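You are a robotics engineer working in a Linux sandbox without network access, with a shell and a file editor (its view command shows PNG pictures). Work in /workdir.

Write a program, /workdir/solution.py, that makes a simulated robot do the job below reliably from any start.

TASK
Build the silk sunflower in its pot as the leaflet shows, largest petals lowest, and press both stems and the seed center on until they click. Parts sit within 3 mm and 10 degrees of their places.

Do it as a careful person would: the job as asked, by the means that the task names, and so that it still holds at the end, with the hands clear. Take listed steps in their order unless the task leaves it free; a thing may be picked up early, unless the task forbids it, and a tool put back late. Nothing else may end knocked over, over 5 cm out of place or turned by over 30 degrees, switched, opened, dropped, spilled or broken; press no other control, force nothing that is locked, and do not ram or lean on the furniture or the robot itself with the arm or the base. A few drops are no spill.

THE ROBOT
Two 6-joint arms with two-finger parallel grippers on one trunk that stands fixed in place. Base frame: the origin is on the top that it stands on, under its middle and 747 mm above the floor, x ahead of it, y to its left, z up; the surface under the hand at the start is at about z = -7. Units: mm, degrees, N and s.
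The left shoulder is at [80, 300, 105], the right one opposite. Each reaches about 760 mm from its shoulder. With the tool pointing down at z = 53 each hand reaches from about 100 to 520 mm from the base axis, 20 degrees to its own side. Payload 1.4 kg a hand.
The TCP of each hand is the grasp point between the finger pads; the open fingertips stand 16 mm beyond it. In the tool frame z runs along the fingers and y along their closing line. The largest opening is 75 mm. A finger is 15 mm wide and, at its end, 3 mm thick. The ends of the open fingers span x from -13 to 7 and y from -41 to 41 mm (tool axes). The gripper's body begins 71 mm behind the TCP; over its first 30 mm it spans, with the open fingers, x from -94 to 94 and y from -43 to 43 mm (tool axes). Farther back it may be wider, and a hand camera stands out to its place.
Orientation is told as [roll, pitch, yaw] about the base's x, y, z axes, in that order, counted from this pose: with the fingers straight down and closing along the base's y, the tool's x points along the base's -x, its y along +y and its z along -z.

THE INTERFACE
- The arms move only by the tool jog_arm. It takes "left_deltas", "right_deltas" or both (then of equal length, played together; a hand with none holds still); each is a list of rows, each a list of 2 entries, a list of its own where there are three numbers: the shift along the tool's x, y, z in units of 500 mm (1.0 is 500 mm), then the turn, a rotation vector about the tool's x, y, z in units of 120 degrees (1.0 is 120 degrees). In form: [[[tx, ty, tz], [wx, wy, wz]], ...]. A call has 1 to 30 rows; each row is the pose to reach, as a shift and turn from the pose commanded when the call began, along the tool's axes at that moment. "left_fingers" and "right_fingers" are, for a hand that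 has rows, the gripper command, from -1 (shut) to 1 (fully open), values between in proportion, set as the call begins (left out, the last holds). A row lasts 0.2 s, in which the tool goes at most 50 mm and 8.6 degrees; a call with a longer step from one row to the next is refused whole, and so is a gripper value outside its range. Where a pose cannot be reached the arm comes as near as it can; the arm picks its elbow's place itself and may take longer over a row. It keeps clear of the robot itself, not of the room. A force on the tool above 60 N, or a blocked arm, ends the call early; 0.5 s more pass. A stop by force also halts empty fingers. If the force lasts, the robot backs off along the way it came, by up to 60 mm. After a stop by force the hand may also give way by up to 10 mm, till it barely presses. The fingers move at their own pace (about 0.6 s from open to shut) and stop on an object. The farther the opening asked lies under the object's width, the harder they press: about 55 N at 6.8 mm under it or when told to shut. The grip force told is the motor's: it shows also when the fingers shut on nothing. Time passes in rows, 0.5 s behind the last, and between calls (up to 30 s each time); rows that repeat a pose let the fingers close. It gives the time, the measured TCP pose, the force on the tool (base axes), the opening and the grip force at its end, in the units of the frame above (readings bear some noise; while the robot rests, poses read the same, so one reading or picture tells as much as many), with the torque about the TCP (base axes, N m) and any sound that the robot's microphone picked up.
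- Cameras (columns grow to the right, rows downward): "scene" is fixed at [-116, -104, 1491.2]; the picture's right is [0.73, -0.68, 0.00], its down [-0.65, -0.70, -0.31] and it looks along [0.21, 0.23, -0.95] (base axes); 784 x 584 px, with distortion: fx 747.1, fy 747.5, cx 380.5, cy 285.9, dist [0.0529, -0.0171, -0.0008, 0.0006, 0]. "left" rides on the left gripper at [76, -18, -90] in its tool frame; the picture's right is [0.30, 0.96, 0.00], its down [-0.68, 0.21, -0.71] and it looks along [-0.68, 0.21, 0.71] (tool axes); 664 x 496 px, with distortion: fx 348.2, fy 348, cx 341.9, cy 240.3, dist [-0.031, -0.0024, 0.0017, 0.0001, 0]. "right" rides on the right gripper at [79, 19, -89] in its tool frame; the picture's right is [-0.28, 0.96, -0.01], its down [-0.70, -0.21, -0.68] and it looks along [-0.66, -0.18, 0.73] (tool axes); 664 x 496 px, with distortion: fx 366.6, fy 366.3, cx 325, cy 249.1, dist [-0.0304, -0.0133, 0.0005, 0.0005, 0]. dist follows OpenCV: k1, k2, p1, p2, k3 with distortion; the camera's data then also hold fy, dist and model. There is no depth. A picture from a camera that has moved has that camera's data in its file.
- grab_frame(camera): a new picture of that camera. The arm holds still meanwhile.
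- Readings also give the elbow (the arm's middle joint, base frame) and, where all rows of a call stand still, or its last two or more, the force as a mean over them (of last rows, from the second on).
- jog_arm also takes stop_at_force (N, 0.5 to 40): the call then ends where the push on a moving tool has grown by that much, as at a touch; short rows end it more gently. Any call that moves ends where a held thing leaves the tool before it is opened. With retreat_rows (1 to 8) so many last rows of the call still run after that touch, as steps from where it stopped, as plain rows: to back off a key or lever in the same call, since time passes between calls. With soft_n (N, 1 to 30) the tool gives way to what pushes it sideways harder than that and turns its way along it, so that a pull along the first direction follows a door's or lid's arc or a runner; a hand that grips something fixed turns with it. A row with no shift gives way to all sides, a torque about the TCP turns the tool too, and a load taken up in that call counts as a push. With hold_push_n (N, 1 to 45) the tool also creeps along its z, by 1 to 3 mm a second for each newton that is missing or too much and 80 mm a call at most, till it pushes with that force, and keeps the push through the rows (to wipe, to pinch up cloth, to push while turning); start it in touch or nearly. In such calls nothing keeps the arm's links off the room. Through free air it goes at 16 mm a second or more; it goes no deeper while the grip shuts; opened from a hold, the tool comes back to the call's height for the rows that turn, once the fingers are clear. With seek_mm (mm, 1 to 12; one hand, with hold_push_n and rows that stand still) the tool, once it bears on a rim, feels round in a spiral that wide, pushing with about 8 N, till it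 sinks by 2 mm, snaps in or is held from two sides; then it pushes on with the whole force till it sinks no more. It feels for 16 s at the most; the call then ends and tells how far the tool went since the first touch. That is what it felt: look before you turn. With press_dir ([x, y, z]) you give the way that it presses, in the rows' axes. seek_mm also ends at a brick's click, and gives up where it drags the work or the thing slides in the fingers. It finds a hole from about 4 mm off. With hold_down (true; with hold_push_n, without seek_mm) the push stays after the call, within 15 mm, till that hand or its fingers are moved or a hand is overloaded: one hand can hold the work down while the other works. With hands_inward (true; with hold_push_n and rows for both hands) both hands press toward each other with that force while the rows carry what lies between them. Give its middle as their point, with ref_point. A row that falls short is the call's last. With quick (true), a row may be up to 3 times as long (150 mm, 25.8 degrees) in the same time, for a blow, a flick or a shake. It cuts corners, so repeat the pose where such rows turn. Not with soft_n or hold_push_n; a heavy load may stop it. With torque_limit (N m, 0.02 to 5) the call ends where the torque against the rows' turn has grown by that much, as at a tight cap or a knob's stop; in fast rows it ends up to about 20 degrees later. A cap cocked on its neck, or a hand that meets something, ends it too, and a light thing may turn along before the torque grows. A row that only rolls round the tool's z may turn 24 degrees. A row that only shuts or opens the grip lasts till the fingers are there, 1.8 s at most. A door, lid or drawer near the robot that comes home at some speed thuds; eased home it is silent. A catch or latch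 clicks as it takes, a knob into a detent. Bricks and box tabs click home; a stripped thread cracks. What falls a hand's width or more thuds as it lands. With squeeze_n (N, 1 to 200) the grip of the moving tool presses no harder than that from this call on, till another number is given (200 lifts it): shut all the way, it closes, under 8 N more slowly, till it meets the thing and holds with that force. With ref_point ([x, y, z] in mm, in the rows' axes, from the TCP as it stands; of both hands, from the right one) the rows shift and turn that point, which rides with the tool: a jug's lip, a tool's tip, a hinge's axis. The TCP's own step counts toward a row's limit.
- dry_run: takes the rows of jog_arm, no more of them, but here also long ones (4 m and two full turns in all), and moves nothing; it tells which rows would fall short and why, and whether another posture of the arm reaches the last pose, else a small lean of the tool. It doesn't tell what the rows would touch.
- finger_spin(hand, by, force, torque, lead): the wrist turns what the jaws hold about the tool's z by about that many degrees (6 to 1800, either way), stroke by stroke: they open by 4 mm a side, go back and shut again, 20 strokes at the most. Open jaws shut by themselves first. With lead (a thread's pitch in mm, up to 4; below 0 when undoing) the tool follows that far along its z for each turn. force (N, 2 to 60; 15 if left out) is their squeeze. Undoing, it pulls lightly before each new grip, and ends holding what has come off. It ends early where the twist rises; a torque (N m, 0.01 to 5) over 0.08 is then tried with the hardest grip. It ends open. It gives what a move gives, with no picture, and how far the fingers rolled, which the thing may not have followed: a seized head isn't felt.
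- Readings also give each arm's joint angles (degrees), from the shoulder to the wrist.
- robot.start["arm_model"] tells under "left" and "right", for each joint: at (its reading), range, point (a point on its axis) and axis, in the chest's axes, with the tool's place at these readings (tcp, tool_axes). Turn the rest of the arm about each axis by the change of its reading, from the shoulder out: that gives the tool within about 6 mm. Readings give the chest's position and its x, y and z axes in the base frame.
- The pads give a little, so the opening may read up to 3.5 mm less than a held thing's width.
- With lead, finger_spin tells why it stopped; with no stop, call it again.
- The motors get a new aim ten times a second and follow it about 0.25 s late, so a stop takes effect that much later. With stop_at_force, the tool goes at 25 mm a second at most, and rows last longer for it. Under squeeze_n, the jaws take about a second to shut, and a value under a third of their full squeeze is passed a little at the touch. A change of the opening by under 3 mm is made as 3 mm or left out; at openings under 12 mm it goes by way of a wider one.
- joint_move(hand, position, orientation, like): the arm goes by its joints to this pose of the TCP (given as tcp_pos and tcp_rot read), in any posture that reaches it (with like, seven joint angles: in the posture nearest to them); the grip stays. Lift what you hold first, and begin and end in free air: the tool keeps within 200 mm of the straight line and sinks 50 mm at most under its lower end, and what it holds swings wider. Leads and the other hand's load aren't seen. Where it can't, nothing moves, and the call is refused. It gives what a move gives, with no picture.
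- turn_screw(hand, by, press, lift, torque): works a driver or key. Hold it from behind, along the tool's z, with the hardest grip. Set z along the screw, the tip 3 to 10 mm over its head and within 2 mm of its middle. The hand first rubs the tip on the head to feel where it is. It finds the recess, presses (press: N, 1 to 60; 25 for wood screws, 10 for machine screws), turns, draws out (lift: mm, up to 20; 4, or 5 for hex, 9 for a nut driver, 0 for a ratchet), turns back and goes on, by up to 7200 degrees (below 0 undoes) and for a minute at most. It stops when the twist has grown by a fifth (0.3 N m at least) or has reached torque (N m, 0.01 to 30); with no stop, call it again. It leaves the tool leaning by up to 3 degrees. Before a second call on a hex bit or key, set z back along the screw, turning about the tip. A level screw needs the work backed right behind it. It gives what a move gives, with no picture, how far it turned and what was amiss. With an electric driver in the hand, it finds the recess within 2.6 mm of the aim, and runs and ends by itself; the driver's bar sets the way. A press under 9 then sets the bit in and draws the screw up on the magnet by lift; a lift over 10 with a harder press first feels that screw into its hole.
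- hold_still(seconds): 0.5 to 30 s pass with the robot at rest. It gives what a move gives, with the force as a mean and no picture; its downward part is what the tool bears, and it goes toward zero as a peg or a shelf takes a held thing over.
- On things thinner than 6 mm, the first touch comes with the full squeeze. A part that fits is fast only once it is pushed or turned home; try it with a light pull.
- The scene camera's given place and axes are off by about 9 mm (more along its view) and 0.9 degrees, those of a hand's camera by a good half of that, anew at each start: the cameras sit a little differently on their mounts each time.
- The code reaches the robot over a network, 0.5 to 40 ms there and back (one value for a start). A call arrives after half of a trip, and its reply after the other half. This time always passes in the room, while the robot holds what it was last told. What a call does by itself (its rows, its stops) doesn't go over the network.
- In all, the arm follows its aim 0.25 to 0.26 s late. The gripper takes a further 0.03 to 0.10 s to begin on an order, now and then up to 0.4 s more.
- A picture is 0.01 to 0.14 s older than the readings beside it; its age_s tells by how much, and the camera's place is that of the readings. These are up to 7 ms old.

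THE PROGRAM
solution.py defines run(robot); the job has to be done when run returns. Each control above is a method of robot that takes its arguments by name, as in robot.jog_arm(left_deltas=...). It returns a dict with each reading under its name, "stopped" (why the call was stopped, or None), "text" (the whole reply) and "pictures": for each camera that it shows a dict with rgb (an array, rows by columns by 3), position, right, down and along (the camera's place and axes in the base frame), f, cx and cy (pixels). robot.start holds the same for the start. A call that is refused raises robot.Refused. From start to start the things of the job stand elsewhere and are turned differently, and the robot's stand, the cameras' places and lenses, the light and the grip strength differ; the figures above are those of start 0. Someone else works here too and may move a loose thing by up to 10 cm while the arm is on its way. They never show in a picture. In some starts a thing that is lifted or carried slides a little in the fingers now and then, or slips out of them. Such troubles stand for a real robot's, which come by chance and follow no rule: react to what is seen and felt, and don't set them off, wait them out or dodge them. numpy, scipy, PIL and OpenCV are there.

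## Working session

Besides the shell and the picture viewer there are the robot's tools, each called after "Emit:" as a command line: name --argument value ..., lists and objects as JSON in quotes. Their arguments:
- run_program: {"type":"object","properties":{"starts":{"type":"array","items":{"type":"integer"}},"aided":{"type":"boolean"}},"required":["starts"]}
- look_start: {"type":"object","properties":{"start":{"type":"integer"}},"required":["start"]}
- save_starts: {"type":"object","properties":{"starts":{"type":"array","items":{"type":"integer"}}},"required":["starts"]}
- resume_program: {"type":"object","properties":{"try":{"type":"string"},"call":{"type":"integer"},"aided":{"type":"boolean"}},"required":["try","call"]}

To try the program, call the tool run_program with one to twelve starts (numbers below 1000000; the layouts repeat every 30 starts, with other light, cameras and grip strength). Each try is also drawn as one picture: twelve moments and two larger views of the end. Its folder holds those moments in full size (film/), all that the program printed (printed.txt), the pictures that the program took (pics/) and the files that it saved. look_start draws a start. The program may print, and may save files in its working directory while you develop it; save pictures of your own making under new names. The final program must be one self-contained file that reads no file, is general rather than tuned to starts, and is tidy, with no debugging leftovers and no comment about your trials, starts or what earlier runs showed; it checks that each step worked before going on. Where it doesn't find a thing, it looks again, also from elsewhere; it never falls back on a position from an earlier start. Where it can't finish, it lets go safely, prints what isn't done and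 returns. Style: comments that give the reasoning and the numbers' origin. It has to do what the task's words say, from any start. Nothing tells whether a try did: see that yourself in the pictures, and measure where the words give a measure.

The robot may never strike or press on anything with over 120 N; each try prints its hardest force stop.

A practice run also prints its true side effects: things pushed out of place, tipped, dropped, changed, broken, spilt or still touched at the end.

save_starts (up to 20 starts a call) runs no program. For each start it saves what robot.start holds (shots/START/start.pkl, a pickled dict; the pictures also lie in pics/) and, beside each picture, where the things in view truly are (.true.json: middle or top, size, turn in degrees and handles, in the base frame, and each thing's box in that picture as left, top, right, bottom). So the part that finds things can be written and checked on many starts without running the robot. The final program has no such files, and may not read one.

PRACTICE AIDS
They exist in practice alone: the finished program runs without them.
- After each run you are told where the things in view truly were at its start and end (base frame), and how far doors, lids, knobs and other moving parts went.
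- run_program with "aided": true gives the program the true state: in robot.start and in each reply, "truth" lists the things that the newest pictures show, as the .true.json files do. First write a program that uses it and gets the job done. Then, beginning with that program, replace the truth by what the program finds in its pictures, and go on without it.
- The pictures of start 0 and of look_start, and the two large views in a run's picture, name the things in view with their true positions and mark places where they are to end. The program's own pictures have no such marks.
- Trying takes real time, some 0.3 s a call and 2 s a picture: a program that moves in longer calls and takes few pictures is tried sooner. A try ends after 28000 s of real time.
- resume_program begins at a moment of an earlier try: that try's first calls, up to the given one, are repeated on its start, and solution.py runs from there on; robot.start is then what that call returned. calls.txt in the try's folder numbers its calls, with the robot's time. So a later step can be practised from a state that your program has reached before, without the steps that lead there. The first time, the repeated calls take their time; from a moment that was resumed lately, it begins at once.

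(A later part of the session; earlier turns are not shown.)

```bash
cd /workdir; cat dev/src/85_build.py
```

```text
# ---------------------------------------------------------------------------------------------
# Building
# ---------------------------------------------------------------------------------------------
# The chamfers catch 1.5 mm. The hand's camera is least sure along its line of sight, so the
# tries (mm ahead and across) reach farthest that way. Each one may shift the pot, so they come
# in rounds, between which the peg is measured anew.
ASIDES = [[(0, 0), (-1.5, 0), (1.5, 0), (0, 1.5), (0, -1.5), (-3, 0), (3, 0)],
          [(0, 0), (-2, 0), (2, 0), (-4.5, 0), (4.5, 0), (0, 3), (0, -3)],
          [(0, 0), (-2, 2), (2, -2), (-2, -2), (2, 2)]]


def peg_of(flower):
    """What the next part goes onto."""
    return [thing for thing in flower if thing.kind in (POT, *STEMS)][-1]


def cover(peg, height):
    """Note that parts hide the peg up to a height."""
    peg.shown = (peg.p[2] - height) / peg.scale - 1
    peg.guide = TIP_AND_COLLAR if peg.kind is LOWER and peg.shown < 20 else None


def seat_of(rig):
    """The next part as it should sit."""
    kind, peg, below = ORDER[len(rig.flower)], peg_of(rig.flower), rig.flower[-1]
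    bottom = peg.on_axis(CLICK_DEPTH[kind]) if kind in CLICK_DEPTH else peg.on_axis(SHOULDER[peg.kind])
    if kind not in CLICK_DEPTH and below is not peg:
        bottom = peg.on_axis((peg.p[2] - below.p[2]) / rig.scale)
    facing = rig.facing + (LEAF_TURNS[below.kind is LEAF] if kind is LEAF else 0.0)
    return Thing(kind, bottom + kind.length * rig.scale * UP, turn([0, 0, facing]), rig.scale, lifted=True)


def rise_for(rig, seat):
    """How far over its seat a part, or the hand that has left it, is clear of the flower."""
    kind = seat.kind
    clear = max(kind.length + 20, 8 - kind.hanging[:, 3].min()) * rig.scale
    return max(peg_of(rig.flower).p[2] + clear - seat.p[2], kind.depth + 12)


def seat_ease(arm, seat):
    stems = [part for part in arm.rig.flower if part.kind in STEMS]
    return ease(arm, seat, rise_for(arm.rig, seat), stems + arm.rig.unchecked, seat.kind in CLICK_DEPTH)


def next_grip(rig):
    """The best grip that takes the next part straight to its seat, and each arm's ease at the seat."""
    seat = seat_of(rig)
    there = {arm: seat_ease(arm, seat) for arm in rig.arms}
    return best(Grip(arm, thing, table_ease(arm, thing), there[arm])
                for arm in rig.arms for thing in rig.waiting(seat.kind)), there


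def rehearse(rig, facing):
    """Go through the rest of the job in thought, with the bow facing this way.

    Gives how well it goes, and the parts over which the flower would grow before their turn.
    """
    loose, flower, rig.facing = rig.loose, rig.flower, facing
    total, trapped = 0.0, []
    for kind in ORDER[len(flower):]:
        (grip, there), seat = next_grip(rig), seat_of(rig)
        if grip.score > 0:
            total += min(grip.score, 3.0)
        else:
            movable = kind not in STEMS and best(Grip(arm, seat, there[arm], there[arm]) for arm in rig.arms).score > 0
            total -= 2.0 if movable else 30.0
            if movable and kind is not BOW and norm(grip.thing.middle - flower[0].middle) < 220:
                trapped.append((grip.thing, there))
        rig.loose = [thing for thing in rig.loose if thing is not grip.thing]
        balls = seat.balls()
        total += min((distance_to(rig.solids(without=rig.flower), balls[:, :3]) - balls[:, 3]).min() - 20, 0) / 2
        rig.flower = rig.flower + [seat]
    rig.loose, rig.flower = loose, flower
    return total, facing, trapped


def plan_facing(rig):
    """Pot and stem are round, so the flower may face any way: take the one that suits the arms."""
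    _, rig.facing, trapped = max(rehearse(rig, facing) for facing in np.arange(0.0, 360, 20))
    for thing, there in trapped:
        set_aside(rig, thing, there)
    rig.planned = True


def enter(arm, mouth, asides, limit=TOUCH_LAG):
    """Bring the held part's lower end 5 mm past a peg's tip, a step on it, or the mouth of a hole.

    If it stands on the rim, it is lifted and tried a little to the side; rubbing round under a
    push would drag the pot. Gives the point at which it went in.
    """
    for ahead, across in asides:
        end, closing = arm.held.on_axis(arm.held.kind.length), bearing_of(arm.pose[1][:, 1])
        aim = mouth + ahead * level(closing - 90) + across * level(closing)
        if arm.point(end)[2] > mouth[2] + 6:
            arm.creep(end, aim + 5 * UP, 4.0)
        if arm.point(end)[2] > mouth[2] + 2 and norm((arm.point(end) - aim)[:2]) > 0.45:
            arm.centre(end, aim + 4 * UP)
        hovering = inverse(arm.side, *arm.command)
        # A part also sinks if it slides off a peg's tip, but then it ends up 11 mm or more from the axis.
        if arm.creep(end, aim - 5 * UP, 1.5, limit=limit) and norm((arm.point(end) - mouth)[:2]) < 5.7:
            note("   entered", (ahead, across), (arm.point(end) - mouth).round(1), arm.rig.robot.n)
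            return aim
        note("   blocked", (ahead, across), (arm.point(end) - mouth).round(1), arm.rig.robot.n)
        arm.drive([hovering], 0.3)
        arm.creep(end, aim + 4 * UP, 3.0)
        if check_hold(arm, bumped=True):
            break
    else:
        arm.rig.rounds += 1
    raise Trouble("the %s does not go on" % arm.held.kind.name)


def slide_down(arm, seat):
    """Slide the held part down its peg; gives how far over its seat it has stopped."""
    end, goal = arm.held.on_axis(seat.kind.length), seat.on_axis(seat.kind.length)
    if arm.point(end)[2] > goal[2] + 6:
        arm.creep(end, goal + 5 * UP, 4.0, 0.8, RUB_LAG)
    if arm.point(end)[2] > goal[2]:
        arm.creep(end, goal - 0.3 * UP, 2.0, 0.8)
    note("   down", (arm.point(end) - goal).round(1), arm.force, "clicks", arm.rig.clicks, arm.rig.robot.n)
    return arm.point(end)[2] - goal[2]


def press(arm):
    """Push the held part straight down, harder and harder, until it clicks.

    The soft joints need the command so far beyond the part that the robot takes a lasting hard
    push for a blocked arm. So the hard pushes are brief.
    """
    end = arm.held.on_axis(arm.held.kind.length)

    def aim(push):
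        return np.clip(arm.reading + push_offsets(arm.side, arm.q, end, push), RANGES[:, 0] + 0.3, RANGES[:, 1] - 0.3)

    for push in np.r_[4.0:LASTING_PRESS + 1:3, LASTING_PRESS + 5:MOST_PRESS + 1:5]:
        with suppress(Trouble):  # the robot's guard may end a push sooner
            if arm.rig.clicks_owed:
                arm.drive([aim(min(push, LASTING_PRESS))], 0.5)
            if arm.rig.clicks_owed and push > LASTING_PRESS:
                rising = np.linspace(LASTING_PRESS, push, int((push - LASTING_PRESS) / 3.5) + 2)
                arm.send([forward(arm.side, aim(each)) for each in np.r_[rising[1:], push, rising[::-1]]])
        note("   press", push, arm.force.round(1)) if arm.rig.clicks_owed else None


def threaded(arm, peg):
    """Whether the hand's camera shows the peg standing out of the held part."""
    part = arm.held.moved(*arm.pose)
    out = (peg.p[2] - part.p[2]) / peg.scale
    return out > 6 and fit_model(peg.model.above(3 - out), [arm.look()], at_height(part.p, peg.p[2]), np.eye(3),
                                 peg.scale, [2.0, 2.0, 2.0, 2.0, 2.0, 0, 0], 5.0).share > 0.35


def lift_off(arm, clear, reason):
    """Take the held part off its peg for another go; after two of these it is left where it is.

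    So is a part that holds the hand back, but for the upper stem, which may only be leaning on its peg.
    """
    kind = arm.held.kind
    if arm.rig.jams < 2:
        arm.rig.jams += 1
        arm.relax()
        if arm.creep(arm.held.on_axis(kind.length), clear, 3.0, 0.8) or kind is UPPER:
            arm.withdraw()
            raise Trouble("the %s %s" % (kind.name, reason))


def mount(arm):
    """Put the held part on the flower."""
    rig, kind, peg = arm.rig, arm.held.kind, peg_of(arm.rig.flower)
    rig.unchecked = []
    if peg.views:  # the part hides much now, so this look is mainly to see that the pot is still there
        with suppress(Cramped):
            measure(arm, peg, 1, earlier=peg.views)
    else:
        measure(arm, peg)
    seat = seat_of(rig)
    for _ in range(3):
        p, R = placing_pose(arm, seat, seat_ease(arm, seat))
        arm.approach(p + rise_for(rig, seat) * UP, R)
        if not check_hold(arm):
            break
    peg.views = []
    rig.unchecked = [seat, seat.moved(peg.p - seat.on_axis(kind.length), np.eye(3))]
    entry = enter(arm, peg.p, ASIDES[rig.rounds % len(ASIDES)])
    if kind in (BOW, LEAF):  # the collars pass the thin tip easily, and then meet the thick shaft
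        entry = enter(arm, entry + peg.on_axis(13.6) - peg.p, ASIDES[0], RUB_LAG)
    seat.p = seat.p + at_height(entry - peg.p, 0.0)
    clear, clicks = at_height(entry, peg.p[2] + 4), rig.clicks
    short = slide_down(arm, seat)
    if short > 6 and rig.clicks_owed if kind in CLICK_DEPTH else not threaded(arm, peg):
        lift_off(arm, clear, "did not slide onto its peg")
    if kind in CLICK_DEPTH:
        press(arm)
    if kind is UPPER and rig.clicks_owed and rig.clicks == clicks:  # if it stands beside its peg, it would fall
        lift_off(arm, clear, "has not clicked")
    rig.unchecked.append(let_go(arm))


def as_it_sits(arm):
    """Measure the newest part; None if it is not on the flower."""
    rig, peg = arm.rig, peg_of(arm.rig.flower)
    seat, left = rig.unchecked[0], rig.unchecked[-1]
    part = Thing(seat.kind, seat.p, seat.R, seat.scale, lifted=True)
    if part.kind in CLICK_DEPTH:
        for part.p in (seat.p, left.p):
            with suppress(Missing):
                measure(arm, part)
                return part
        return None if rig.clicks_owed else seat
    if left.p[2] < seat.p[2] + 7:
        cover(peg, seat.p[2] + 1)
    measure(arm, peg)
    views, spread = peg.views, [0.5, 0.5, 1.5, 4.0, 4.0, 0, 0]
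    fits = [fit_model(part.model, views, at_height(seat_of(rig).p, z), seat.R, seat.scale, spread, 1.0)
            for z in np.arange(seat.p[2], max(left.p[2], seat.p[2]) + 5, 2.0)]
    fit = max(fits, key=lambda fit: sum(fit.shares))
    if np.mean(fit.shares) < 0.36:
        return None
    part.p = fit.p
    if part.kind.marks is not None:  # a leaf's weight tips it by 5 degrees
        part.R = part.R @ turn([0, 0, facing_in(part, views, 5.0 * (part.kind is LEAF))])
    part.R = swing(UP, fit.R[:, 2]) @ part.R
    return part


def set_right(grip, seat):
    """Take the part on the flower again, straighten and turn it, and push it home."""
    arm, part = grip.arm, grip.thing
    take(grip, rise_for(arm.rig, part))
    spot, place, turning = arm.held.p, part.p + UP, turn_of(swing(part.R[:, 2], UP))
    if part.kind.marks is not None:  # lifted, or it would take the collar under it round too
        place, turning = part.p + 6 * UP, turn_of(seat.R @ part.R.T)
        arm.creep(spot, place, 2.0, 0.8)
    steps = int(norm(turning) / 2.5) + 1
    for turned in [turn(turning / steps)] * steps:  # in small steps, since the hand sinks as its joints come unstuck
        lever, error = arm.pose[1] @ spot, place - arm.point(spot)
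        arm.nudge(lever - turned @ lever + 0.4 * np.r_[arm.steer(error), error[2]], turned)
    slide_down(arm, seat)
    if part.kind in CLICK_DEPTH:
        press(arm)
    arm.rig.unchecked = [seat, let_go(arm)]


def inspect(arm):
    """See how the newest part sits. If all is well it joins the flower; else it is set right."""
    rig = arm.rig
    part = as_it_sits(arm) or as_it_sits(arm)
    seat = seat_of(rig)
    kind = seat.kind
    if part is None:
        rig.unchecked = []
        rig.fallen.add(kind)
        raise Trouble("the %s is not on the flower" % kind.name)
    high = part.p[2] - seat.p[2]
    askew = 0.0 if kind.marks is None else abs(wrap(part.facing - seat.facing))
    note("%s: %.1f mm high, %.0f degrees askew, leans %.0f" % (kind.name, high, askew, angle_between(part.R[:, 2], UP)), rig.robot.n)
    # The task allows 3 mm and 10 degrees, and the leaves follow the bow. Leaves tip under their own
    # weight and rings ride on springy petals, until the next click presses them flat.
    if kind in CLICK_DEPTH:
        fault = "has not clicked" if rig.clicks_owed else ""
    elif high > (5.5 if kind in RINGS else 2.8 + 0.35 * angle_between(part.R[:, 2], UP)):
        fault = "sits %.0f mm too high" % high
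    else:
        fault = "is turned by %.0f degrees" % askew if askew > (15 if kind is BOW else 5) else ""
    if fault and rig.corrections < 4:
        print("The %s %s." % (kind.name, fault))
        rig.corrections += 1
        rig.unchecked = [seat, part]
        own, other = (Grip(each, part, seat_ease(each, part), seat_ease(each, seat)) for each in (arm, rig.other(arm)))
        if own.score > np.clip(other.score, 0.0, 4.0 if kind in CLICK_DEPTH else 2.0):
            set_right(own, seat)
            return
        if other.score > 0:
            rig.use(other.arm).favour = 1.0  # it has to measure the part with its own camera first
            return
    if fault and kind not in CLICK_DEPTH and (kind is not BOW or high > 2.8):  # a later press may yet bring the click
        rig.faults.append("the %s %s" % (kind.name, fault))
    print("The %s is on." % kind.name)
    if kind is BOW:
        rig.facing, seat.R = part.facing, turn([0, 0, part.facing])
    cover(peg_of(rig.flower), max(part.p[2], seat.p[2]))
    seat.views = part.views
    rig.flower.append(seat)
    rig.unchecked, rig.rounds, rig.jams, rig.corrections = [], 0, 0, 0
    for each in rig.arms:
        each.shyness, each.favour = 0.0, 1.0


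def recover(rig, trouble):
    """Bring what is known up to date after a step went wrong."""
    print("Trouble: %s." % trouble)
    note("   at", rig.robot.n)
    rig.working.favour *= 0.4 if isinstance(trouble, Cramped) else 1.0
    for arm in rig.arms:
        arm.shyness = max(arm.shyness - 3.0 * isinstance(trouble, Cramped), -12.0)
        if arm.held is not None:
            arm.fingers(0.0)
            if not holds(arm, arm.held):
                kind = arm.held.kind
                print("The %s has slipped out of the fingers." % kind.name)
                rig.hints = [arm.source, Thing(kind, at_height(arm.pose[0], rig.table), np.eye(3), rig.scale)]
                rig.fallen.add(kind)
                if kind in STEMS and not rig.unchecked:
                    rig.loose.append(arm.source)  # it may be back in its hole
                arm.held = None
                arm.fingers(kind.width + SPARE_OPENING)
            elif isinstance(trouble, Missing) and trouble.thing is arm.held:
                arm.tries += 1
    if isinstance(trouble, Missing) and trouble.thing in rig.loose:
        thing = trouble.thing
        gone = (*STEMS, BLOCK) if thing.kind in (*STEMS, BLOCK) else ()
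        rig.hints = [other for other in rig.loose if other is thing or other.kind in gone]
        rig.loose = [other for other in rig.loose if other not in rig.hints]
        rig.missed += rig.hints
        rig.headroom = TALL_THINGS if gone else FLAT_THINGS
    elif isinstance(trouble, Missing) and trouble.thing in rig.flower:
        for part in rig.flower:
            part.views, part.doubt = [], 100.0  # things get moved by up to 10 cm


def well_seen(arm, thing):
    return sum(view.arm is arm and view.steady for view in thing.views) >= 2


def advance(rig):
    """Do the next thing that the job needs."""
    holder = [arm for arm in rig.arms if arm.held is not None]
    if rig.flower and rig.flower[0].doubt:
        find_flower(rig.looker())
    elif holder and holder[0].tries >= 3:  # start afresh, with a new grip and perhaps the other arm
        holder[0].tries, holder[0].favour, rig.unchecked = 0, 0.4 * holder[0].favour, []
        put_back(rig.use(holder[0]))
    elif holder:
        holder[0].tries += 1
        mount(rig.use(holder[0]))
    elif rig.unchecked:
        inspect(rig.looker())
    else:
        take_stock(rig)
        if ORDER[len(rig.flower)] is BOW and not rig.planned:
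            plan_facing(rig)
        grip, there = next_grip(rig)
        if grip.score > 0:
            arm, peg = rig.use(grip.arm), peg_of(rig.flower)
            if not well_seen(arm, peg):
                measure(arm, peg)
            if not well_seen(arm, peg) and arm.favour > 0.1:
                raise Cramped("the %s arm has no steady view of the flower" % arm.name)
            fetch(arm, grip.thing, there[arm])
        else:
            measure(nearest_arm(rig, grip.thing), grip.thing)
            if next_grip(rig)[0].score <= 0:
                set_aside(rig, grip.thing, there)


def build(rig):
    first_look(rig)
    for done in range(1, len(ORDER)):
        trouble = None
        for _ in range(20):
            try:
                if trouble is not None:
                    recover(rig, trouble)
                trouble = None
                advance(rig)
            except Lost:
                raise
            except Trouble as new:
                trouble = new
            if len(rig.flower) > done:
                break
        else:
            raise Lost("the %s cannot be put on" % ORDER[done].name)


def finish(rig):
    """Set down what is still held, and draw both hands back."""
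    for arm in sorted(rig.arms, key=lambda arm: arm is not rig.working):
        for _ in range(3):
            with suppress(Trouble):
                if arm.held is not None:
                    put_back(rig.use(arm))
        for _ in range(3):
            with suppress(Trouble):
                rig.retire(arm)


def run(robot):
    rig = Rig(robot)
    try:
        build(rig)
    except Trouble as trouble:
        print("Giving up: %s." % trouble)
    finish(rig)
    undone = rig.faults + ["the %s is not on" % kind.name for kind in ORDER[max(len(rig.flower), 1):]]
    if not undone and rig.clicks_owed:
        undone = ["only %d of the 3 push fits have clicked" % rig.clicks]
    print("Not done: %s." % "; ".join(undone) if undone else "The sunflower is built; all three clicks were heard.")
```

```bash
cd /workdir; cat dev/src/64_parts.py dev/src/72_look.py dev/src/70_rig.py
```

```text
# ---------------------------------------------------------------------------------------------
# The parts. Sizes were measured in close pictures and hold for a pot 100 mm wide; the whole kit
# is scaled by one factor, which is measured on the pot. A part's frame has its origin in the
# middle of its top (of the collar or hub, where it has one).
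# ---------------------------------------------------------------------------------------------
class Kind:
    def __init__(self, name, model, tall, length, body, width=0.0, depth=0.0, grips=None, marks=None,
                 hanging=None, lifted_model=None):
        self.name, self.model = name, model
        self.lifted_model = lifted_model or model  # what can be relied on in the fingers or on the flower
        self.tall = tall  # its top over the table, as it waits
        self.length = length  # from its top to its bottom, along its axis
        self.body = np.array(body, float)  # upright cylinders round it: x, y, radius, low, high
        self.hanging = np.array(hanging or body, float)  # the same once it is lifted: petals droop
        self.width, self.depth = width, depth  # where it is gripped: diameter, and fingertips below its top
        self.grips = grips  # how far (degrees) the closing line may be turned from its y; None if it is round
        self.marks = marks  # points on it and beside it that tell which way it faces
        self.reach = (norm(self.body[:, :2]) + self.body[:, 2]).max()


def marks_along(points, aside):
    """Points on a part (weight 1) and beside it (weight -1), for both its mirror halves."""
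    on = np.array(points, float)
    return np.vstack([np.c_[on, np.ones(len(on))], np.c_[on + aside, -np.ones(len(on))]])


ROUND, NEAR_SIDE, FAR_SIDE = (0, 180), (0, 65), (110, 180)
HUB_BODY = [0, 0, 12, -10, 0]


def sleeve(radius, bore, length, tint, sunk=0.0):
    """A collar or a hub; `sunk` is how far the mouth of its bore lies under its outer rim."""
    return Round([(radius, 0), (radius, -length)], tint,
                 [(bore, -sunk, dark, ROUND), (radius, 0, None, NEAR_SIDE)], spacing=0.7)


def petal_ring(size, tall, bare, radius, *hanging):
    """`bare` is how much of the hub's side shows over the petals."""
    return Kind(size + " petal ring", sleeve(11.4, 4.1, bare, None, 0.2), tall, 10.0,
                [HUB_BODY, [0, 0, radius, -tall, -4]], 22.8, 7.0, hanging=[HUB_BODY, *hanging],
                lifted_model=sleeve(11.5, 4.1, 9.8, None, 0.6).above(-5))


POT = Kind("pot", Round([(50, 0), (50, -12)], None, [(46, 0, green, NEAR_SIDE), (45.7, -3, green, FAR_SIDE),
                                                     (10.1, -0.2, pure_green, ROUND)], -6, 2.0),
           66.7, 66.7, [[0, 0, 50, -66.7, 0]])
# The stems are gripped just over their shoulders, so that they cannot slide up under the press.
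LOWER = Kind("lower stem", Round([(2.5, 0), (3.8, -2), (3.8, -13.6), (5.65, -15.6), (5.65, -61), (8.5, -61),
                                  (8.5, -67), (4.7, -67), (4.7, -93), (3.2, -95.3)], green),
             101.0, 95.3, [[0, 0, 8.5, -95.3, 0]], 11.3, 58.0)
# With both leaves on, only its tip shows, green on green; the collar under it tells where that is.
TIP_AND_COLLAR = Round([*LOWER.model.profile[:3], (11.2, -13.6), (11.2, -28)], green,
                       [(6.05, -13.6, dark, NEAR_SIDE), (11.2, -13.6, None, NEAR_SIDE)], -22)
UPPER = Kind("upper stem", Round([(2.5, 0), (3.7, -2), (3.7, -54), (7.6, -54), (7.6, -90)], green),
             95.7, 90.0, [[0, 0, 7.6, -90, 0]], 7.4, 51.0)
# The bow's x runs along the loop that is on the right when its tails point at the viewer. It is
# gripped between the loops and well above the tails, in whose fork a fingertip would catch.
BOW_COLLAR = sleeve(11.2, 6.05, 14.95, red)
BOW = Kind("bow", BOW_COLLAR, 15.0, 15.0, [[0, -6, 45, -15, 0]], 22.4, 6.0, 20.0,
           np.vstack([marks_along([[s * (3 + 19 * u), -11 - 30 * u, -10 - 4.5 * u] for u in np.linspace(0.3, 0.9, 7)]
                                  + [[s * x, 0, -8] for x in (15, 18, 42)], [side * 7, side * s * 6, 0])
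                      for s in (1, -1) for side in (1, -1)]), lifted_model=BOW_COLLAR.above(-7))
LEAF = Kind("leaf", sleeve(11.2, 6.05, 14.95, green), 15.0, 15.0,
            [[0, 0, 12, -15, 0], [48, 0, 28, -15, 0], [75, 0, 17, -15, -4]],
            22.4, 11.0, 40.0,
            np.vstack([marks_along([[x, s * (y - 3), z] for x, y, z in ((35, 23, -5), (40, 25.5, -5), (46, 26.5, -5.5),
                                                                       (53, 25, -6.5), (60, 22, -7.5), (68, 17.5, -9),
                                                                       (75, 13, -11), (83, 7, -13))], [0, s * 6, 0])
                       for s in (1, -1)]))
CALYX = Kind("calyx", sleeve(11.4, 4.1, 9.8, None).above(-5), 9.8, 10.0, [HUB_BODY, [0, 0, 43, -10, -4]], 22.8, 7.0,
             hanging=[HUB_BODY, [0, 0, 43, -18, -4]])
LARGE = petal_ring("large", 12.6, 9.8, 74, [0, 0, 40, -22, -4], [0, 0, 68, -50, -20])
MIDDLE = petal_ring("middle", 13.1, 9.8, 63, [0, 0, 38, -22, -4], [0, 0, 58, -44, -16])
SMALL = petal_ring("small", 11.7, 10.35, 50, [0, 0, 49, -26, -4])
SEED = Kind("seed center", Round([(15.3, 0), (21.2, -2), (24.4, -6.5), (24.7, -19.9)], dark, spacing=1.5),
            20.0, 20.0, [[0, 0, 25, -20, 0]], 49.4, 15.0)
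BLOCK = Kind("stem block", None, 34.0, 34.0, [[0, 0, 66, -34, 0]])
BLOCK_HALF, STEM_HOLES = np.array([62.0, 28.5, 17.0]), np.array([[33.4, 0, 0], [-33.4, 0, 0]])
STEMS, RINGS = (LOWER, UPPER), (LARGE, MIDDLE, SMALL)
# The leaflet's steps. Its pictures show the lower leaf 10 degrees from the bow's right loop and
# the upper leaf over the left loop.
ORDER = [POT, LOWER, BOW, LEAF, LEAF, UPPER, CALYX, LARGE, MIDDLE, SMALL, SEED]
LEAF_TURNS = (10.0, 180.0)
# How deep the parts that click go over their pegs, or the lower stem into the pot; and how far
# the stems' shoulders, on which the loose parts stack, lie under their tips.
CLICK_DEPTH = {LOWER: 28.3, UPPER: 14.0, SEED: 13.7}
SHOULDER = {LOWER: 61.0, UPPER: 53.4}


class Thing:
    """A part and where it is, in the base frame or in a tool frame."""

    def __init__(self, kind, p, R, scale, lifted=False):
        self.kind, self.p, self.R, self.scale = kind, p, R, scale
        self.body, self.model = (kind.hanging, kind.lifted_model) if lifted else (kind.body, kind.model)
        self.shown = kind.tall - 35.0 if kind in STEMS else kind.length + 1  # how much of it is in sight
        self.lean = 1.5 if kind in STEMS + RINGS else 0.4  # how far off upright it may stand, degrees
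        self.guide = None  # a coarse model by which it is found, if its own is easily mistaken
        self.views = []  # the pictures in which it was measured, until it is touched
        self.doubt = 0.0  # how far from here it has to be looked for, if it fell or was not seen, mm

    def moved(self, p, R):
        """The thing as it is carried, seen from a frame in which its present frame has the pose p, R."""
        return Thing(self.kind, p + R @ self.p, R @ self.R, self.scale, lifted=True)

    @property
    def facing(self):
        return bearing_of(self.R[:, 0])

    @property
    def middle(self):
        """The middle of its outline, on the base frame's floor."""
        return at_height(self.p + self.R[:, :2] @ self.kind.body[:, :2].mean(0), 0.0)

    def on_axis(self, below):
        return self.p - below * self.scale * self.R[:, 2]

    def solids(self):
        if self.kind is BLOCK:
            return [Box(self.on_axis(BLOCK_HALF[2]), self.R, BLOCK_HALF * self.scale + [3, 3, 0])]
        return [Post(self.p + self.R @ [x, y, 0], radius + self.doubt, self.p[2] + low, self.p[2] + high)
                for x, y, radius, low, high in self.body * self.scale]

    def balls(self):
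        balls = []
        for x, y, radius, low, high in self.body * self.scale:
            size = min(radius, 9.0)
            layers = np.linspace(low + size, high - size, int((high - low) / 12))
            for z in layers if high - low > 24 else [(low + high) / 2]:
                for out in np.arange(radius - size, -0.1, -2 * size):
                    balls += [[*(np.array([x, y, z]) + out * level(a)), size]
                              for a in np.linspace(0, 360, int(3 * out / size) + 1, endpoint=False)]
        balls = np.array(balls)
        return np.c_[self.p + balls[:, :3] @ self.R.T, balls[:, 3]]




# ---------------------------------------------------------------------------------------------
# Close looks
# ---------------------------------------------------------------------------------------------
# A part in plain sight shows over 80 % of its edges, one on the flower over 50, a wrong place about 25.
GOOD_SHARE, FAIR_SHARE, POOR_SHARE = 0.6, 0.48, 0.28


class Missing(Trouble):
    """A thing is not where it was thought to be."""

    def __init__(self, thing):
        super().__init__("the %s is not where it was" % thing.kind.name)
        self.thing = thing


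def in_frame(arm, local, margin):
    """Whether the hand's camera shows points of the tool frame, `margin` mm clear of the fingers."""
    eye, axes = arm.mount
    seen = (local - eye) @ axes
    shown = np.all(np.abs(seen[..., :2]) < [0.82, 0.61] * seen[..., 2:], -1)
    shown[shown] = ~behind_fingers(eye, local[shown], FULL_OPENING if arm.held is None else arm.width, margin)
    return shown


def view_posture(arm, middle, size, distance, elevation, before=(), without=(), also=None, backdrop=()):
    """A posture whose camera has a free sight of a point, from another side than the views `before`.

    `size` is how far the sight has to be free to its sides and up and down; `also` are points
    that had better be in the picture too, `backdrop` solids that had better not lie behind the point.
    """
    rng, count, (eye, axes) = arm.rig.rng, 4000, arm.mount
    load, solids = arm.load(), arm.rig.solids(arm, without)
    # Nearest and farthest, in units of the distance; an unsteady posture is the last resort.
    for near, far, fussy in [(0.9, 2.2, True)] * 2 + [(0.7, 1.5, True), (0.7, 3.0, True)] * 2 + [(0.8, 3.5, False)] * 3:
        yaws = arm.heading(middle) + rng.uniform(-110, 110, count)
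        R = tool_axes(yaws, rng.uniform(-15, 55, count))
        flat = rng.uniform([-0.8, -0.6], [0.8, 0.4], (count, 2))
        away = distance * rng.uniform(near, rng.uniform(1.0, far, count))
        p = middle - (R @ (eye + away[:, None] * unit(np.c_[flat, np.ones(count)]) @ axes.T)[..., None])[..., 0]
        q, room = arm.solve(p, R)
        places = p + R @ eye
        across = unit(np.cross(middle - places, UP))
        keys = middle + np.stack([a * size[0] * across + b * size[1] * UP
                                  for b in (0, 1, -1) for a in (0, 1, -1)], 1)
        local = (keys - p[:, None]) @ R
        slope = np.degrees(np.arcsin(unit(places - middle)[:, 2]))
        score = (-3 * np.abs(away / distance - 0.9) - np.abs(slope - elevation) / 15 - norm(flat)
                 - np.abs(yaws - arm.heading(middle)) / 90 - norm((q - arm.q) * JOINT_STRIDE) / 500)
        if also is not None:
            score += 3 * in_frame(arm, (also - p[:, None]) @ R, 3.0).mean(1)
        if backdrop:
            beyond = middle + unit(middle - places)[:, None] * np.arange(20.0, 320, 15)[:, None]
            score -= 4 * (distance_to(backdrop, beyond).min(1) < 5)
        if before:
            apart = np.array([norm(unit(places - middle) - unit(view.place - middle)) for view in before]).min(0)
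            score += 6 * np.minimum(apart, 0.8)
        fit = (room > 4) & (slope > 3) & (steady(arm.side, q, 0.25) | (not fussy))
        order = np.flatnonzero(fit & in_frame(arm, local, 3.0).all(1))
        order = order[np.argsort(-score[order])]
        for first in range(0, len(order), 40):
            chunk = order[first:first + 40]
            free = arm.gaps(q[chunk], arm.hand(FULL_OPENING if arm.held is None else 0.0)) > 16
            rays = unit(local[chunk] - eye)
            past = norm(np.cross(rays[:, :, None], load[:, :3] - eye)) - load[:, 3]
            free &= np.all((past > 0) | (rays @ (load[:, :3] - eye).T < 0), (1, 2))
            shares = np.linspace(0.05, 0.95, 19)[:, None, None]
            sight = keys[chunk][:, None, :3] * (1 - shares) + places[chunk][:, None, None] * shares
            free &= distance_to(solids, sight).min((1, 2)) > 0
            if free.any():
                return q[chunk[free.argmax()]]
    raise Cramped("no place to look from")


def look_at(arm, *where, **more):
    arm.travel(view_posture(arm, *where, **more), FULL_OPENING if arm.held is None else None)
    return arm.look()


def fit_thing(thing, views, search, sizing=False):
    spread = [max(search / 3, 5.0)] * 2 + [12.0 if thing.kind in RINGS or thing.doubt else 5.0]
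    spread += [thing.lean, thing.lean, 0, 0.02 * sizing]
    model, p, upright = thing.model.above(-thing.shown), thing.p, turn([0, 0, thing.facing])
    if thing.guide is not None:
        p, search = fit_model(thing.guide, views, p, upright, thing.scale, spread, search).p, 3.5
    tips = [thing.R] + [turn(18 * level(a)) @ upright for a in range(0, 360, 72)] if thing.lean > 3 else [upright]
    scales = np.arange(0.93, 1.09, 0.015) if sizing else [thing.scale]
    return max((fit_model(model, views, p, R, scale, spread, search) for R in tips for scale in scales),
               key=lambda fit: sum(fit.shares))


def facing_in(thing, views, droop=0.0):
    """The turn about its axis (degrees) that best lays a leaf's or the bow's marks on its colour."""
    turns, marks = np.arange(-180.0, 180), thing.kind.marks
    axes = thing.R @ turn(np.multiply.outer(turns, UP)) @ turn([0, droop, 0])
    points = thing.p + thing.scale * marks[:, :3] @ axes.transpose(0, 2, 1)
    score = -0.02 * np.abs(turns)  # where little of it is in sight, it stays as it was thought to be
    for view in views:
        coloured = has_colour(colours_at(view, view.pixels(points)), view.arm.rig.grey[view.arm], thing.kind)
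        score = score + ((coloured - 0.5) * view.shows(points) * marks[:, 3]).sum(1)
    return turns[np.argmax(ndimage.gaussian_filter1d(score, 2.5, mode="wrap"))]


def measure(arm, thing, count=2, sizing=False, earlier=()):
    """Look at a thing from `count` sides and put it where these and the `earlier` pictures show it.

    Pictures of the peg also take in the part that has just been put on it.
    """
    kind, beside, on_table = thing.kind, arm.rig.unchecked, thing in arm.rig.loose
    half = min(thing.shown + 8 * bool(beside), 60.0) / 2 if kind is not POT else 4.0
    wide = max(45.0 if kind is POT else 26.0 if kind is SEED else 14.0, 0.7 * thing.doubt)
    distance = max(165.0 if kind is POT else 140.0, 2.4 * thing.doubt)
    elevation = 45.0 if kind not in STEMS else 38.0 if beside else 25.0
    marked, tried, good = (beside or [thing])[0], [], []
    greens = [solid for other in arm.rig.loose + arm.rig.flower + beside if other.kind in (LEAF, CALYX, UPPER)
              for solid in other.solids() if thing.guide is not None and norm(solid.place - thing.p[:2]) > 20]
    while len(good) < count:
        marks = None if marked.kind.marks is None else marked.p + marked.kind.marks[::5, :3] @ marked.R.T
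        tried.append(look_at(arm, thing.on_axis(half), (wide, half + 3), distance, elevation,
                             [*earlier, *tried], [thing, *beside], marks, greens))
        reach = 8.0 + thing.doubt / 4 if good else max(thing.doubt, 18.0)
        fit = fit_thing(thing, [*earlier, *good, tried[-1]], reach, sizing)
        at_its_height = on_table or sizing or abs(fit.p[2] - thing.p[2]) < 9
        if fit.share > (GOOD_SHARE if on_table or thing.doubt else FAIR_SHARE) and at_its_height:
            good.append(tried[-1])
            for other in arm.rig.flower + beside if not on_table else []:  # the flower moves as one
                other.p = other.p + (fit.p - thing.p) * (other is not thing)
            thing.p, thing.R, thing.scale = fit.p, fit.R, fit.scale
        elif len(tried) - len(good) == 3 or fit.share < POOR_SHARE and not good:
            raise Missing(thing)
    thing.views = [*earlier, *good]
    if thing.doubt:
        thing.doubt = 0.0
        measure(arm, thing)
    elif kind.marks is not None:
        thing.R = thing.R @ turn([0, 0, facing_in(thing, good)])


def find_flower(arm):
    """Someone may have moved the pot: look for its rim from farther off, till two pictures agree."""
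    parts, views, found = arm.rig.flower + arm.rig.unchecked, [], []
    pot = parts[0]
    steps = np.arange(-105.0, 106, 35)
    places = [pot.p + [x, y, 0] for x in steps for y in steps if np.hypot(x, y) < pot.doubt + 15]
    for _ in range(4):
        views.append(look_at(arm, pot.p, (75.0, 7.0), 270.0, 40.0, views, parts))
        fit = max((fit_model(pot.model, views[-1:], place, pot.R, pot.scale, [10, 10, 1.0, 0, 0, 0, 0.02], 24.0)
                   for place in places), key=lambda fit: fit.hits)
        for other in found:
            if norm(other.p - fit.p) < 14 and max(fit.share, other.share) > POOR_SHARE:
                shift = at_height((fit.p + other.p) / 2 - pot.p, 0.0)
                for part in parts:
                    part.p, part.doubt = part.p + shift, 0.0
                return
        found.append(fit)
    arm.favour *= 0.4
    raise Trouble("the pot is not to be seen")


class Rig:
    """Both arms and what is known of the table."""

    def __init__(self, robot):
        self.robot, self.rng = robot, np.random.default_rng(0)
        self.table, self.scale, self.sized = -7.0, 1.0, False  # until the pot is measured
        self.headroom = 0.0  # how high over the table the arms stay while things on it are unknown
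        self.wall = 0.0  # how far to the left the room is known to be free
        self.fixed = {}  # solids to keep clear of, by name
        self.loose = []  # the things that wait on the table
        self.flower = []  # the pot and the parts on it, from the bottom up
        self.hints = []  # things that were glimpsed, to be looked at better when they are needed
        self.missed = []  # things that a close look did not show where they had been sighted
        self.places = [foot_of(side) for side in SIDES.values()]  # points known to be on the table
        self.grey = {}  # the table's colour by arm; None stands for the scene camera
        self.unchecked = []  # the part that has yet to be inspected: as it should sit, and as it was left
        self.fallen = set()  # kinds of parts that have slipped out of the fingers
        self.rounds = self.jams = self.corrections = 0  # of the present part
        self.faults = []  # what could not be set right
        self.facing, self.planned = 0.0, False  # the bearing of the bow's right loop, and whether it is chosen
        self.clicks = 0  # push fits that were heard to click, and not to pop open again
        self.working = None
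        self.arms = [Arm(self, name) for name in SIDES]

    @property
    def clicks_owed(self):
        """How many push fits are still open, up to and with the present part."""
        return sum(kind in CLICK_DEPTH for kind in ORDER[:len(self.flower) + 1]) - self.clicks

    def listen(self, reply):
        for sound in re.findall(r"\b(?:snap|click|pop)\b", reply["text"].partition("heard:")[2].partition("\n")[0]):
            self.clicks += -min(self.clicks, 1) if sound == "pop" else min(self.clicks_owed, 1)
        return reply

    def note(self, reply):
        for arm in self.arms:
            arm.note(reply)
        return self.listen(reply)

    def picture(self, camera):
        return self.listen(self.robot.grab_frame(camera=camera))["pictures"][camera]

    def other(self, arm):
        return self.arms[1 - self.arms.index(arm)]

    def retire(self, arm):
        if norm((arm.q - arm.rest) * JOINT_STRIDE) > 50:
            self.working = arm
            arm.travel(arm.rest, margin=35)

    def use(self, arm):
        """One arm works at a time; the other one rests."""
        self.retire(self.other(arm))
        self.working = arm
        return arm

    def looker(self):
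        """The arm that is to look at the flower: rather an empty one, and rather the one that is there."""
        return self.use(max(self.arms, key=lambda arm: (arm.favour * (1 if arm.held is None else 0.5),
                                                        arm is self.working)))

    def widen(self, wall):
        self.wall = max(self.wall, wall)
        for arm in self.arms:
            arm.choose_rest()

    def solids(self, arm=None, without=()):
        """What stands in an arm's way, or will once it is that arm's turn."""
        solids = STAND + list(self.fixed.values())
        if arm is not None:
            other = self.other(arm)
            middles, radii = other.balls(other.q if arm is self.working else other.rest)
            solids = solids + [Balls(middles, radii + 25 + arm.shyness)]
        things = self.loose + self.flower + self.unchecked
        return solids + [solid for thing in things if thing not in without for solid in thing.solids()]

    def bounds(self, handled=()):
        """The table and the wall. A part that is handled tells best how low the table lies under it."""
        table = min([self.table + self.headroom] + [thing.p[2] - thing.kind.tall * thing.scale for thing in handled])
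        return [Plane(UP, table), Plane([0, -1, 0], -self.wall)]

    def waiting(self, kind):
        return [thing for thing in self.loose if thing.kind is kind]
```

```bash
cd /workdir; cat dev/src/66_spot.py; cat /tmp/u.py; cat dev/e9.py; cat dev/build.sh; ls dev
```

```text
# ---------------------------------------------------------------------------------------------
# Spotting: a picture is laid flat on the table, and each part's outline is tried on its colour.
# ---------------------------------------------------------------------------------------------
CELL, FINE = 10.0, 2.5  # mm; what is hidden is worked out on the coarse map, shapes on the fine one
MAP = np.stack(np.meshgrid(np.arange(-150, 801, CELL), np.arange(-1000, 1001, CELL), [0.0], indexing="ij"), -1)[:, :, 0]


def disc(radius, x=0.0):
    return x, 0, x, 0, radius


# For each colour: hue and saturation (with the table as grey), the heights between which it is
# seen, the overlap that a true match has, and the outlines of the things of that colour as
# strokes: from x, y to x, y, and half the width.
COLOURS = [((56, 88), (0.28, 0.85), (63.5,), 0.89, {POT: (disc(45.5),)}),
           ((12, 46), (0.22, 0.72), (3.0, 32.0), 0.72, {BLOCK: tuple((-48, y, 48, y, 14.5) for y in (-14, 0, 14))}),
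           ((-28, 46), (0.27, 0.85), (2.0, 14.0), 0.92, {SEED: (disc(24.5),)}),
           ((28, 58), (0.72, 1.0), (4.0,), 0.94, {LARGE: (disc(67),), MIDDLE: (disc(56.5),), SMALL: (disc(45.5),)}),
           ((-28, 11), (0.36, 1.0), (7.0,), 0.62,
            {BOW: (disc(14), (-36, 0, 36, 0, 11), (0, 0, 20, -34, 6), (0, 0, -20, -34, 6))}),
           ((88, 155), (0.26, 1.0), (7.0,), 0.82,
            {CALYX: (disc(38),), LEAF: (disc(13), (0, 0, 85, 0, 6), disc(26, 47), disc(19, 62), disc(12, 74))})]
LOOK_ALIKE = {kind: set(kinds) for kinds in [STEMS] + [colour[-1] for colour in COLOURS] for kind in kinds}


def grey_of(views):
    """The colour that a camera gives the grey table: the brighter half of what lies between the arms."""
    cells = MAP[25:55:2, 70:131:2].reshape(-1, 3)
    pixels = [view.pixels(cells[view.shows(cells)]).round().astype(int) for view in views]
    colours = np.vstack([cv2.blur(view.rgb, (3, 3))[at[:, 1], at[:, 0]] for view, at in zip(views, pixels)])
    return np.median(colours[colours.min(1) >= np.median(colours.min(1))], 0)


def has_colour(colours, grey, kind):
    """Whether a picture's colours are those of a kind of part."""
    (first, last), (pale, full) = next(colour[:2] for colour in COLOURS if kind in colour[-1])
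    hue, saturation, _ = cv2.split(cv2.cvtColor(colours / np.float32(grey), cv2.COLOR_RGB2HSV))
    return ((hue - first) % 360 < last - first) & (saturation > pale) & (saturation <= full)


def in_sight(eye, points, solids):
    """Whether no solid stands between the eye and points on the table; flat things do not count."""
    sight = (eye - points)[..., None, :]
    passing = points[..., None, :] + np.minimum(np.arange(0.0, 480, 16), norm(sight))[..., None] * unit(sight)
    return np.all((distance_to(solids, passing) > 7) | (passing[..., 2] < points[..., None, 2] + 26), -1)


def finer(coarse):
    return cv2.resize(coarse.astype(np.float32), None, fx=CELL / FINE, fy=CELL / FINE)


def colour_map(view, mask, heights, solids):
    """Fine maps of where the colour is, and of where it could have been seen."""
    on, seen = 1.0, 1.0
    for z in heights:
        points = MAP + z * UP
        pixels, shown = view.pixels(points), view.shows(points) & (unit(view.place - points)[..., 2] > 0.2)
        coloured = cv2.remap(mask, finer(pixels), None, cv2.INTER_LINEAR) > 0.5
        near = shown & ndimage.maximum_filter(coloured[2::4, 2::4], 13)
        for cells in np.array_split(np.argwhere(near), near.sum() // 1000 + 1):
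            shown[tuple(cells.T)] = in_sight(view.place, points[tuple(cells.T)], solids)
        on, seen = on * coloured, seen * (finer(shown) > 0.99)
    # Closing fills the gaps between the sepals, in the bow's loops and behind the stems.
    on = cv2.morphologyEx(np.float32(on * seen), cv2.MORPH_CLOSE, cv2.getStructuringElement(cv2.MORPH_ELLIPSE, (5, 5)))
    return np.float32(on * seen), np.float32(seen)


@lru_cache(maxsize=1000)
def stencils(strokes, facing, scale):
    """An outline's inside and a band round it, on the fine map, with the origin in the middle."""
    strokes = np.array(strokes, float) * scale
    steps = np.arange(-44, 45) * FINE
    points = np.stack(np.meshgrid(steps, steps, indexing="ij"), -1) @ turn([0, 0, facing])[:2, :2]
    start, run = strokes[:, :2], strokes[:, 2:4] - strokes[:, :2]
    off = points[:, :, None] - start
    along = np.clip((off * run).sum(-1) / ((run ** 2).sum(1) + 1e-9), 0, 1)
    out = (norm(off - along[..., None] * run) - strokes[:, 4]).min(-1)
    return np.float32(out <= 0), np.float32((out > 0) & (out < 14))


def matches(on, seen, strokes, scale):
    """The best places of one outline on a piece of the map: cell, facing, overlap, share in sight."""
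    facings = np.arange(0.0, 360, 6) if len(strokes) > 1 else np.zeros(1)
    overlaps, wholes = [], []
    for facing in facings:
        inside, band = stencils(strokes, facing, scale)
        hit, spill, shown, around = (cv2.filter2D(a, -1, b, borderType=cv2.BORDER_CONSTANT)
                                     for a in (on, seen) for b in (inside, band))
        overlaps.append(hit / (0.3 * inside.sum() + 0.7 * shown + spill))
        wholes.append((shown + around) / (inside.sum() + band.sum()))
    overlap, turned = np.max(overlaps, 0), np.argmax(overlaps, 0)
    return [(np.array([i, j]), facings[turned[i, j]], overlap[i, j], wholes[turned[i, j]][i, j])
            for i, j in np.argwhere((overlap > 0.35) & (overlap == ndimage.maximum_filter(overlap, 15)))]


class Sighting:
    """A thing in one picture: its overlap against a true match's, and the share of it in sight."""

    def __init__(self, thing, score, whole):
        self.thing, self.score, self.whole = thing, score, whole


def spot(view, grey, table, scale, solids):
    """What a picture seems to show, the best match first."""
    found = []
    for _, _, heights, usual, outlines in COLOURS:
        mask = np.float32(has_colour(view.smooth, grey, next(iter(outlines))))
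        on, seen = colour_map(view, mask, table + scale * np.array(heights), solids)
        for patch in ndimage.find_objects(ndimage.label(cv2.blur(on, (15, 15)) > 0.25)[0]):
            window = tuple(slice(max(s.start - 24, 0), s.stop + 24) for s in patch)
            for kind, strokes in outlines.items():
                for cell, facing, overlap, whole in matches(on[window], seen[window], strokes, scale):
                    place = MAP[0, 0, :2] + FINE * (cell + [s.start for s in window] + 0.5) - CELL / 2
                    thing = Thing(kind, at_height(place, table + scale * kind.tall), turn([0, 0, facing]), scale)
                    found.append(Sighting(thing, overlap / usual, whole))
    kept = []  # outlines compete for a place
    for match in sorted(found, key=lambda match: -match.score):
        if match.score > 0.6 and all(norm(match.thing.middle - other.thing.middle) > 55 for other in kept):
            kept.append(match)
    return kept
from off import *
C=pickle.load(open('/tmp/bows.pkl','rb'));res=pickle.load(open('/tmp/res.pkl','rb'));turns=np.arange(-180.,180);M=[]
for (run,tag,(p,R,s),vs,true),r in zip(C,res):
    if tag[0]!='i': continue
    pts=p+s*BOW.marks[:,:3]@(R@turn(np.multiply.outer(turns,UP))).transpose(0,2,1);sc=0
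    for v in vs:
        px=np.clip(v.pixels(pts).round().astype(int),0,[663,495]);sc=sc+((v.red[px[...,1],px[...,0]]-.5)*v.shows(pts)*BOW.marks[:,3]).sum(1)
    M.append((run,tag,true,sc,np.interp(turns,np.arange(-180,180,3),r[3],period=360)))
for w in (0,1/30,1/15,1/8,1/4,1/2):
    E=np.array([[wrap(turns[ndimage.gaussian_filter1d(sc-w*c-.02*np.abs(wrap(turns-off)),2.5,mode='wrap').argmax()]-true) for off in (0,60,-60,120,180)] for _,_,true,sc,c in M])
    ok=np.abs(E[:,0])<12;print('%.3f'%w,(np.abs(E)>12).sum(0),E[ok,0].std().round(1),np.abs(E[ok,0]).max().round(),[(M[i][0],M[i][1],int(E[i,0])) for i in np.flatnonzero(~ok)][:4])


_run,_Rig,_advance,_first=run,Rig,advance,first_look
RESUME=None
def run(robot):
    np.set_printoptions(suppress=True,precision=2,linewidth=200)
    robot=Tap(robot);hook(robot);G=globals();snaps={}
    if RESUME:
        rig=thaw(pickle.load(open('/workdir/runs/%s/snaps.pkl'%RESUME[0],'rb'))[RESUME[1]],robot);robot.n=RESUME[1];robot.log+=[('x',{},{},'')]*robot.n;G['first_look']=lambda rig:None
        robot.log[0]=pickle.load(open('/workdir/runs/%s/dump.pkl'%RESUME[0],'rb'))['log'][0]
    else: rig=_Rig(robot)
    def adv(rig):
        if len(rig.flower)<len(ORDER): snaps[robot.n]=freeze(rig);note('@%d'%robot.n);_advance(rig)
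    G['Rig']=lambda robot:rig;G['advance']=adv
    try: _run(robot);verdict(robot)
    except Exception: traceback.print_exc(limit=-3)
    finally: dump(robot,rig);pickle.dump(snaps,open('snaps.pkl','wb'))
#!/bin/bash
cd /workdir; cat dev/devkit.py dev/src/[1-8]*.py $1 > solution.py
ba0.py
ba1.py
build.sh
depths.py
devkit.py
dims.py
e1.py
e10.py
e11.py
e2.py
e3.py
e4.py
e5.py
e6.py
e7.py
e8.py
e9.py
ed.py
facing_cases.py
facing_test.py
farviews.py
feas.py
final.py
fing.py
fit0.py
fit1.py
fit2.py
fit3.py
frames.py
holds.py
inhand.py
kin0.py
lib0.py
mont.py
moves.py
off.py
pegviews.py
plot.py
pv.py
rays.py
seedspot.py
shifts.py
src
stats.py
t.py
t2.py
tile.py
tr.py
x1.py
```

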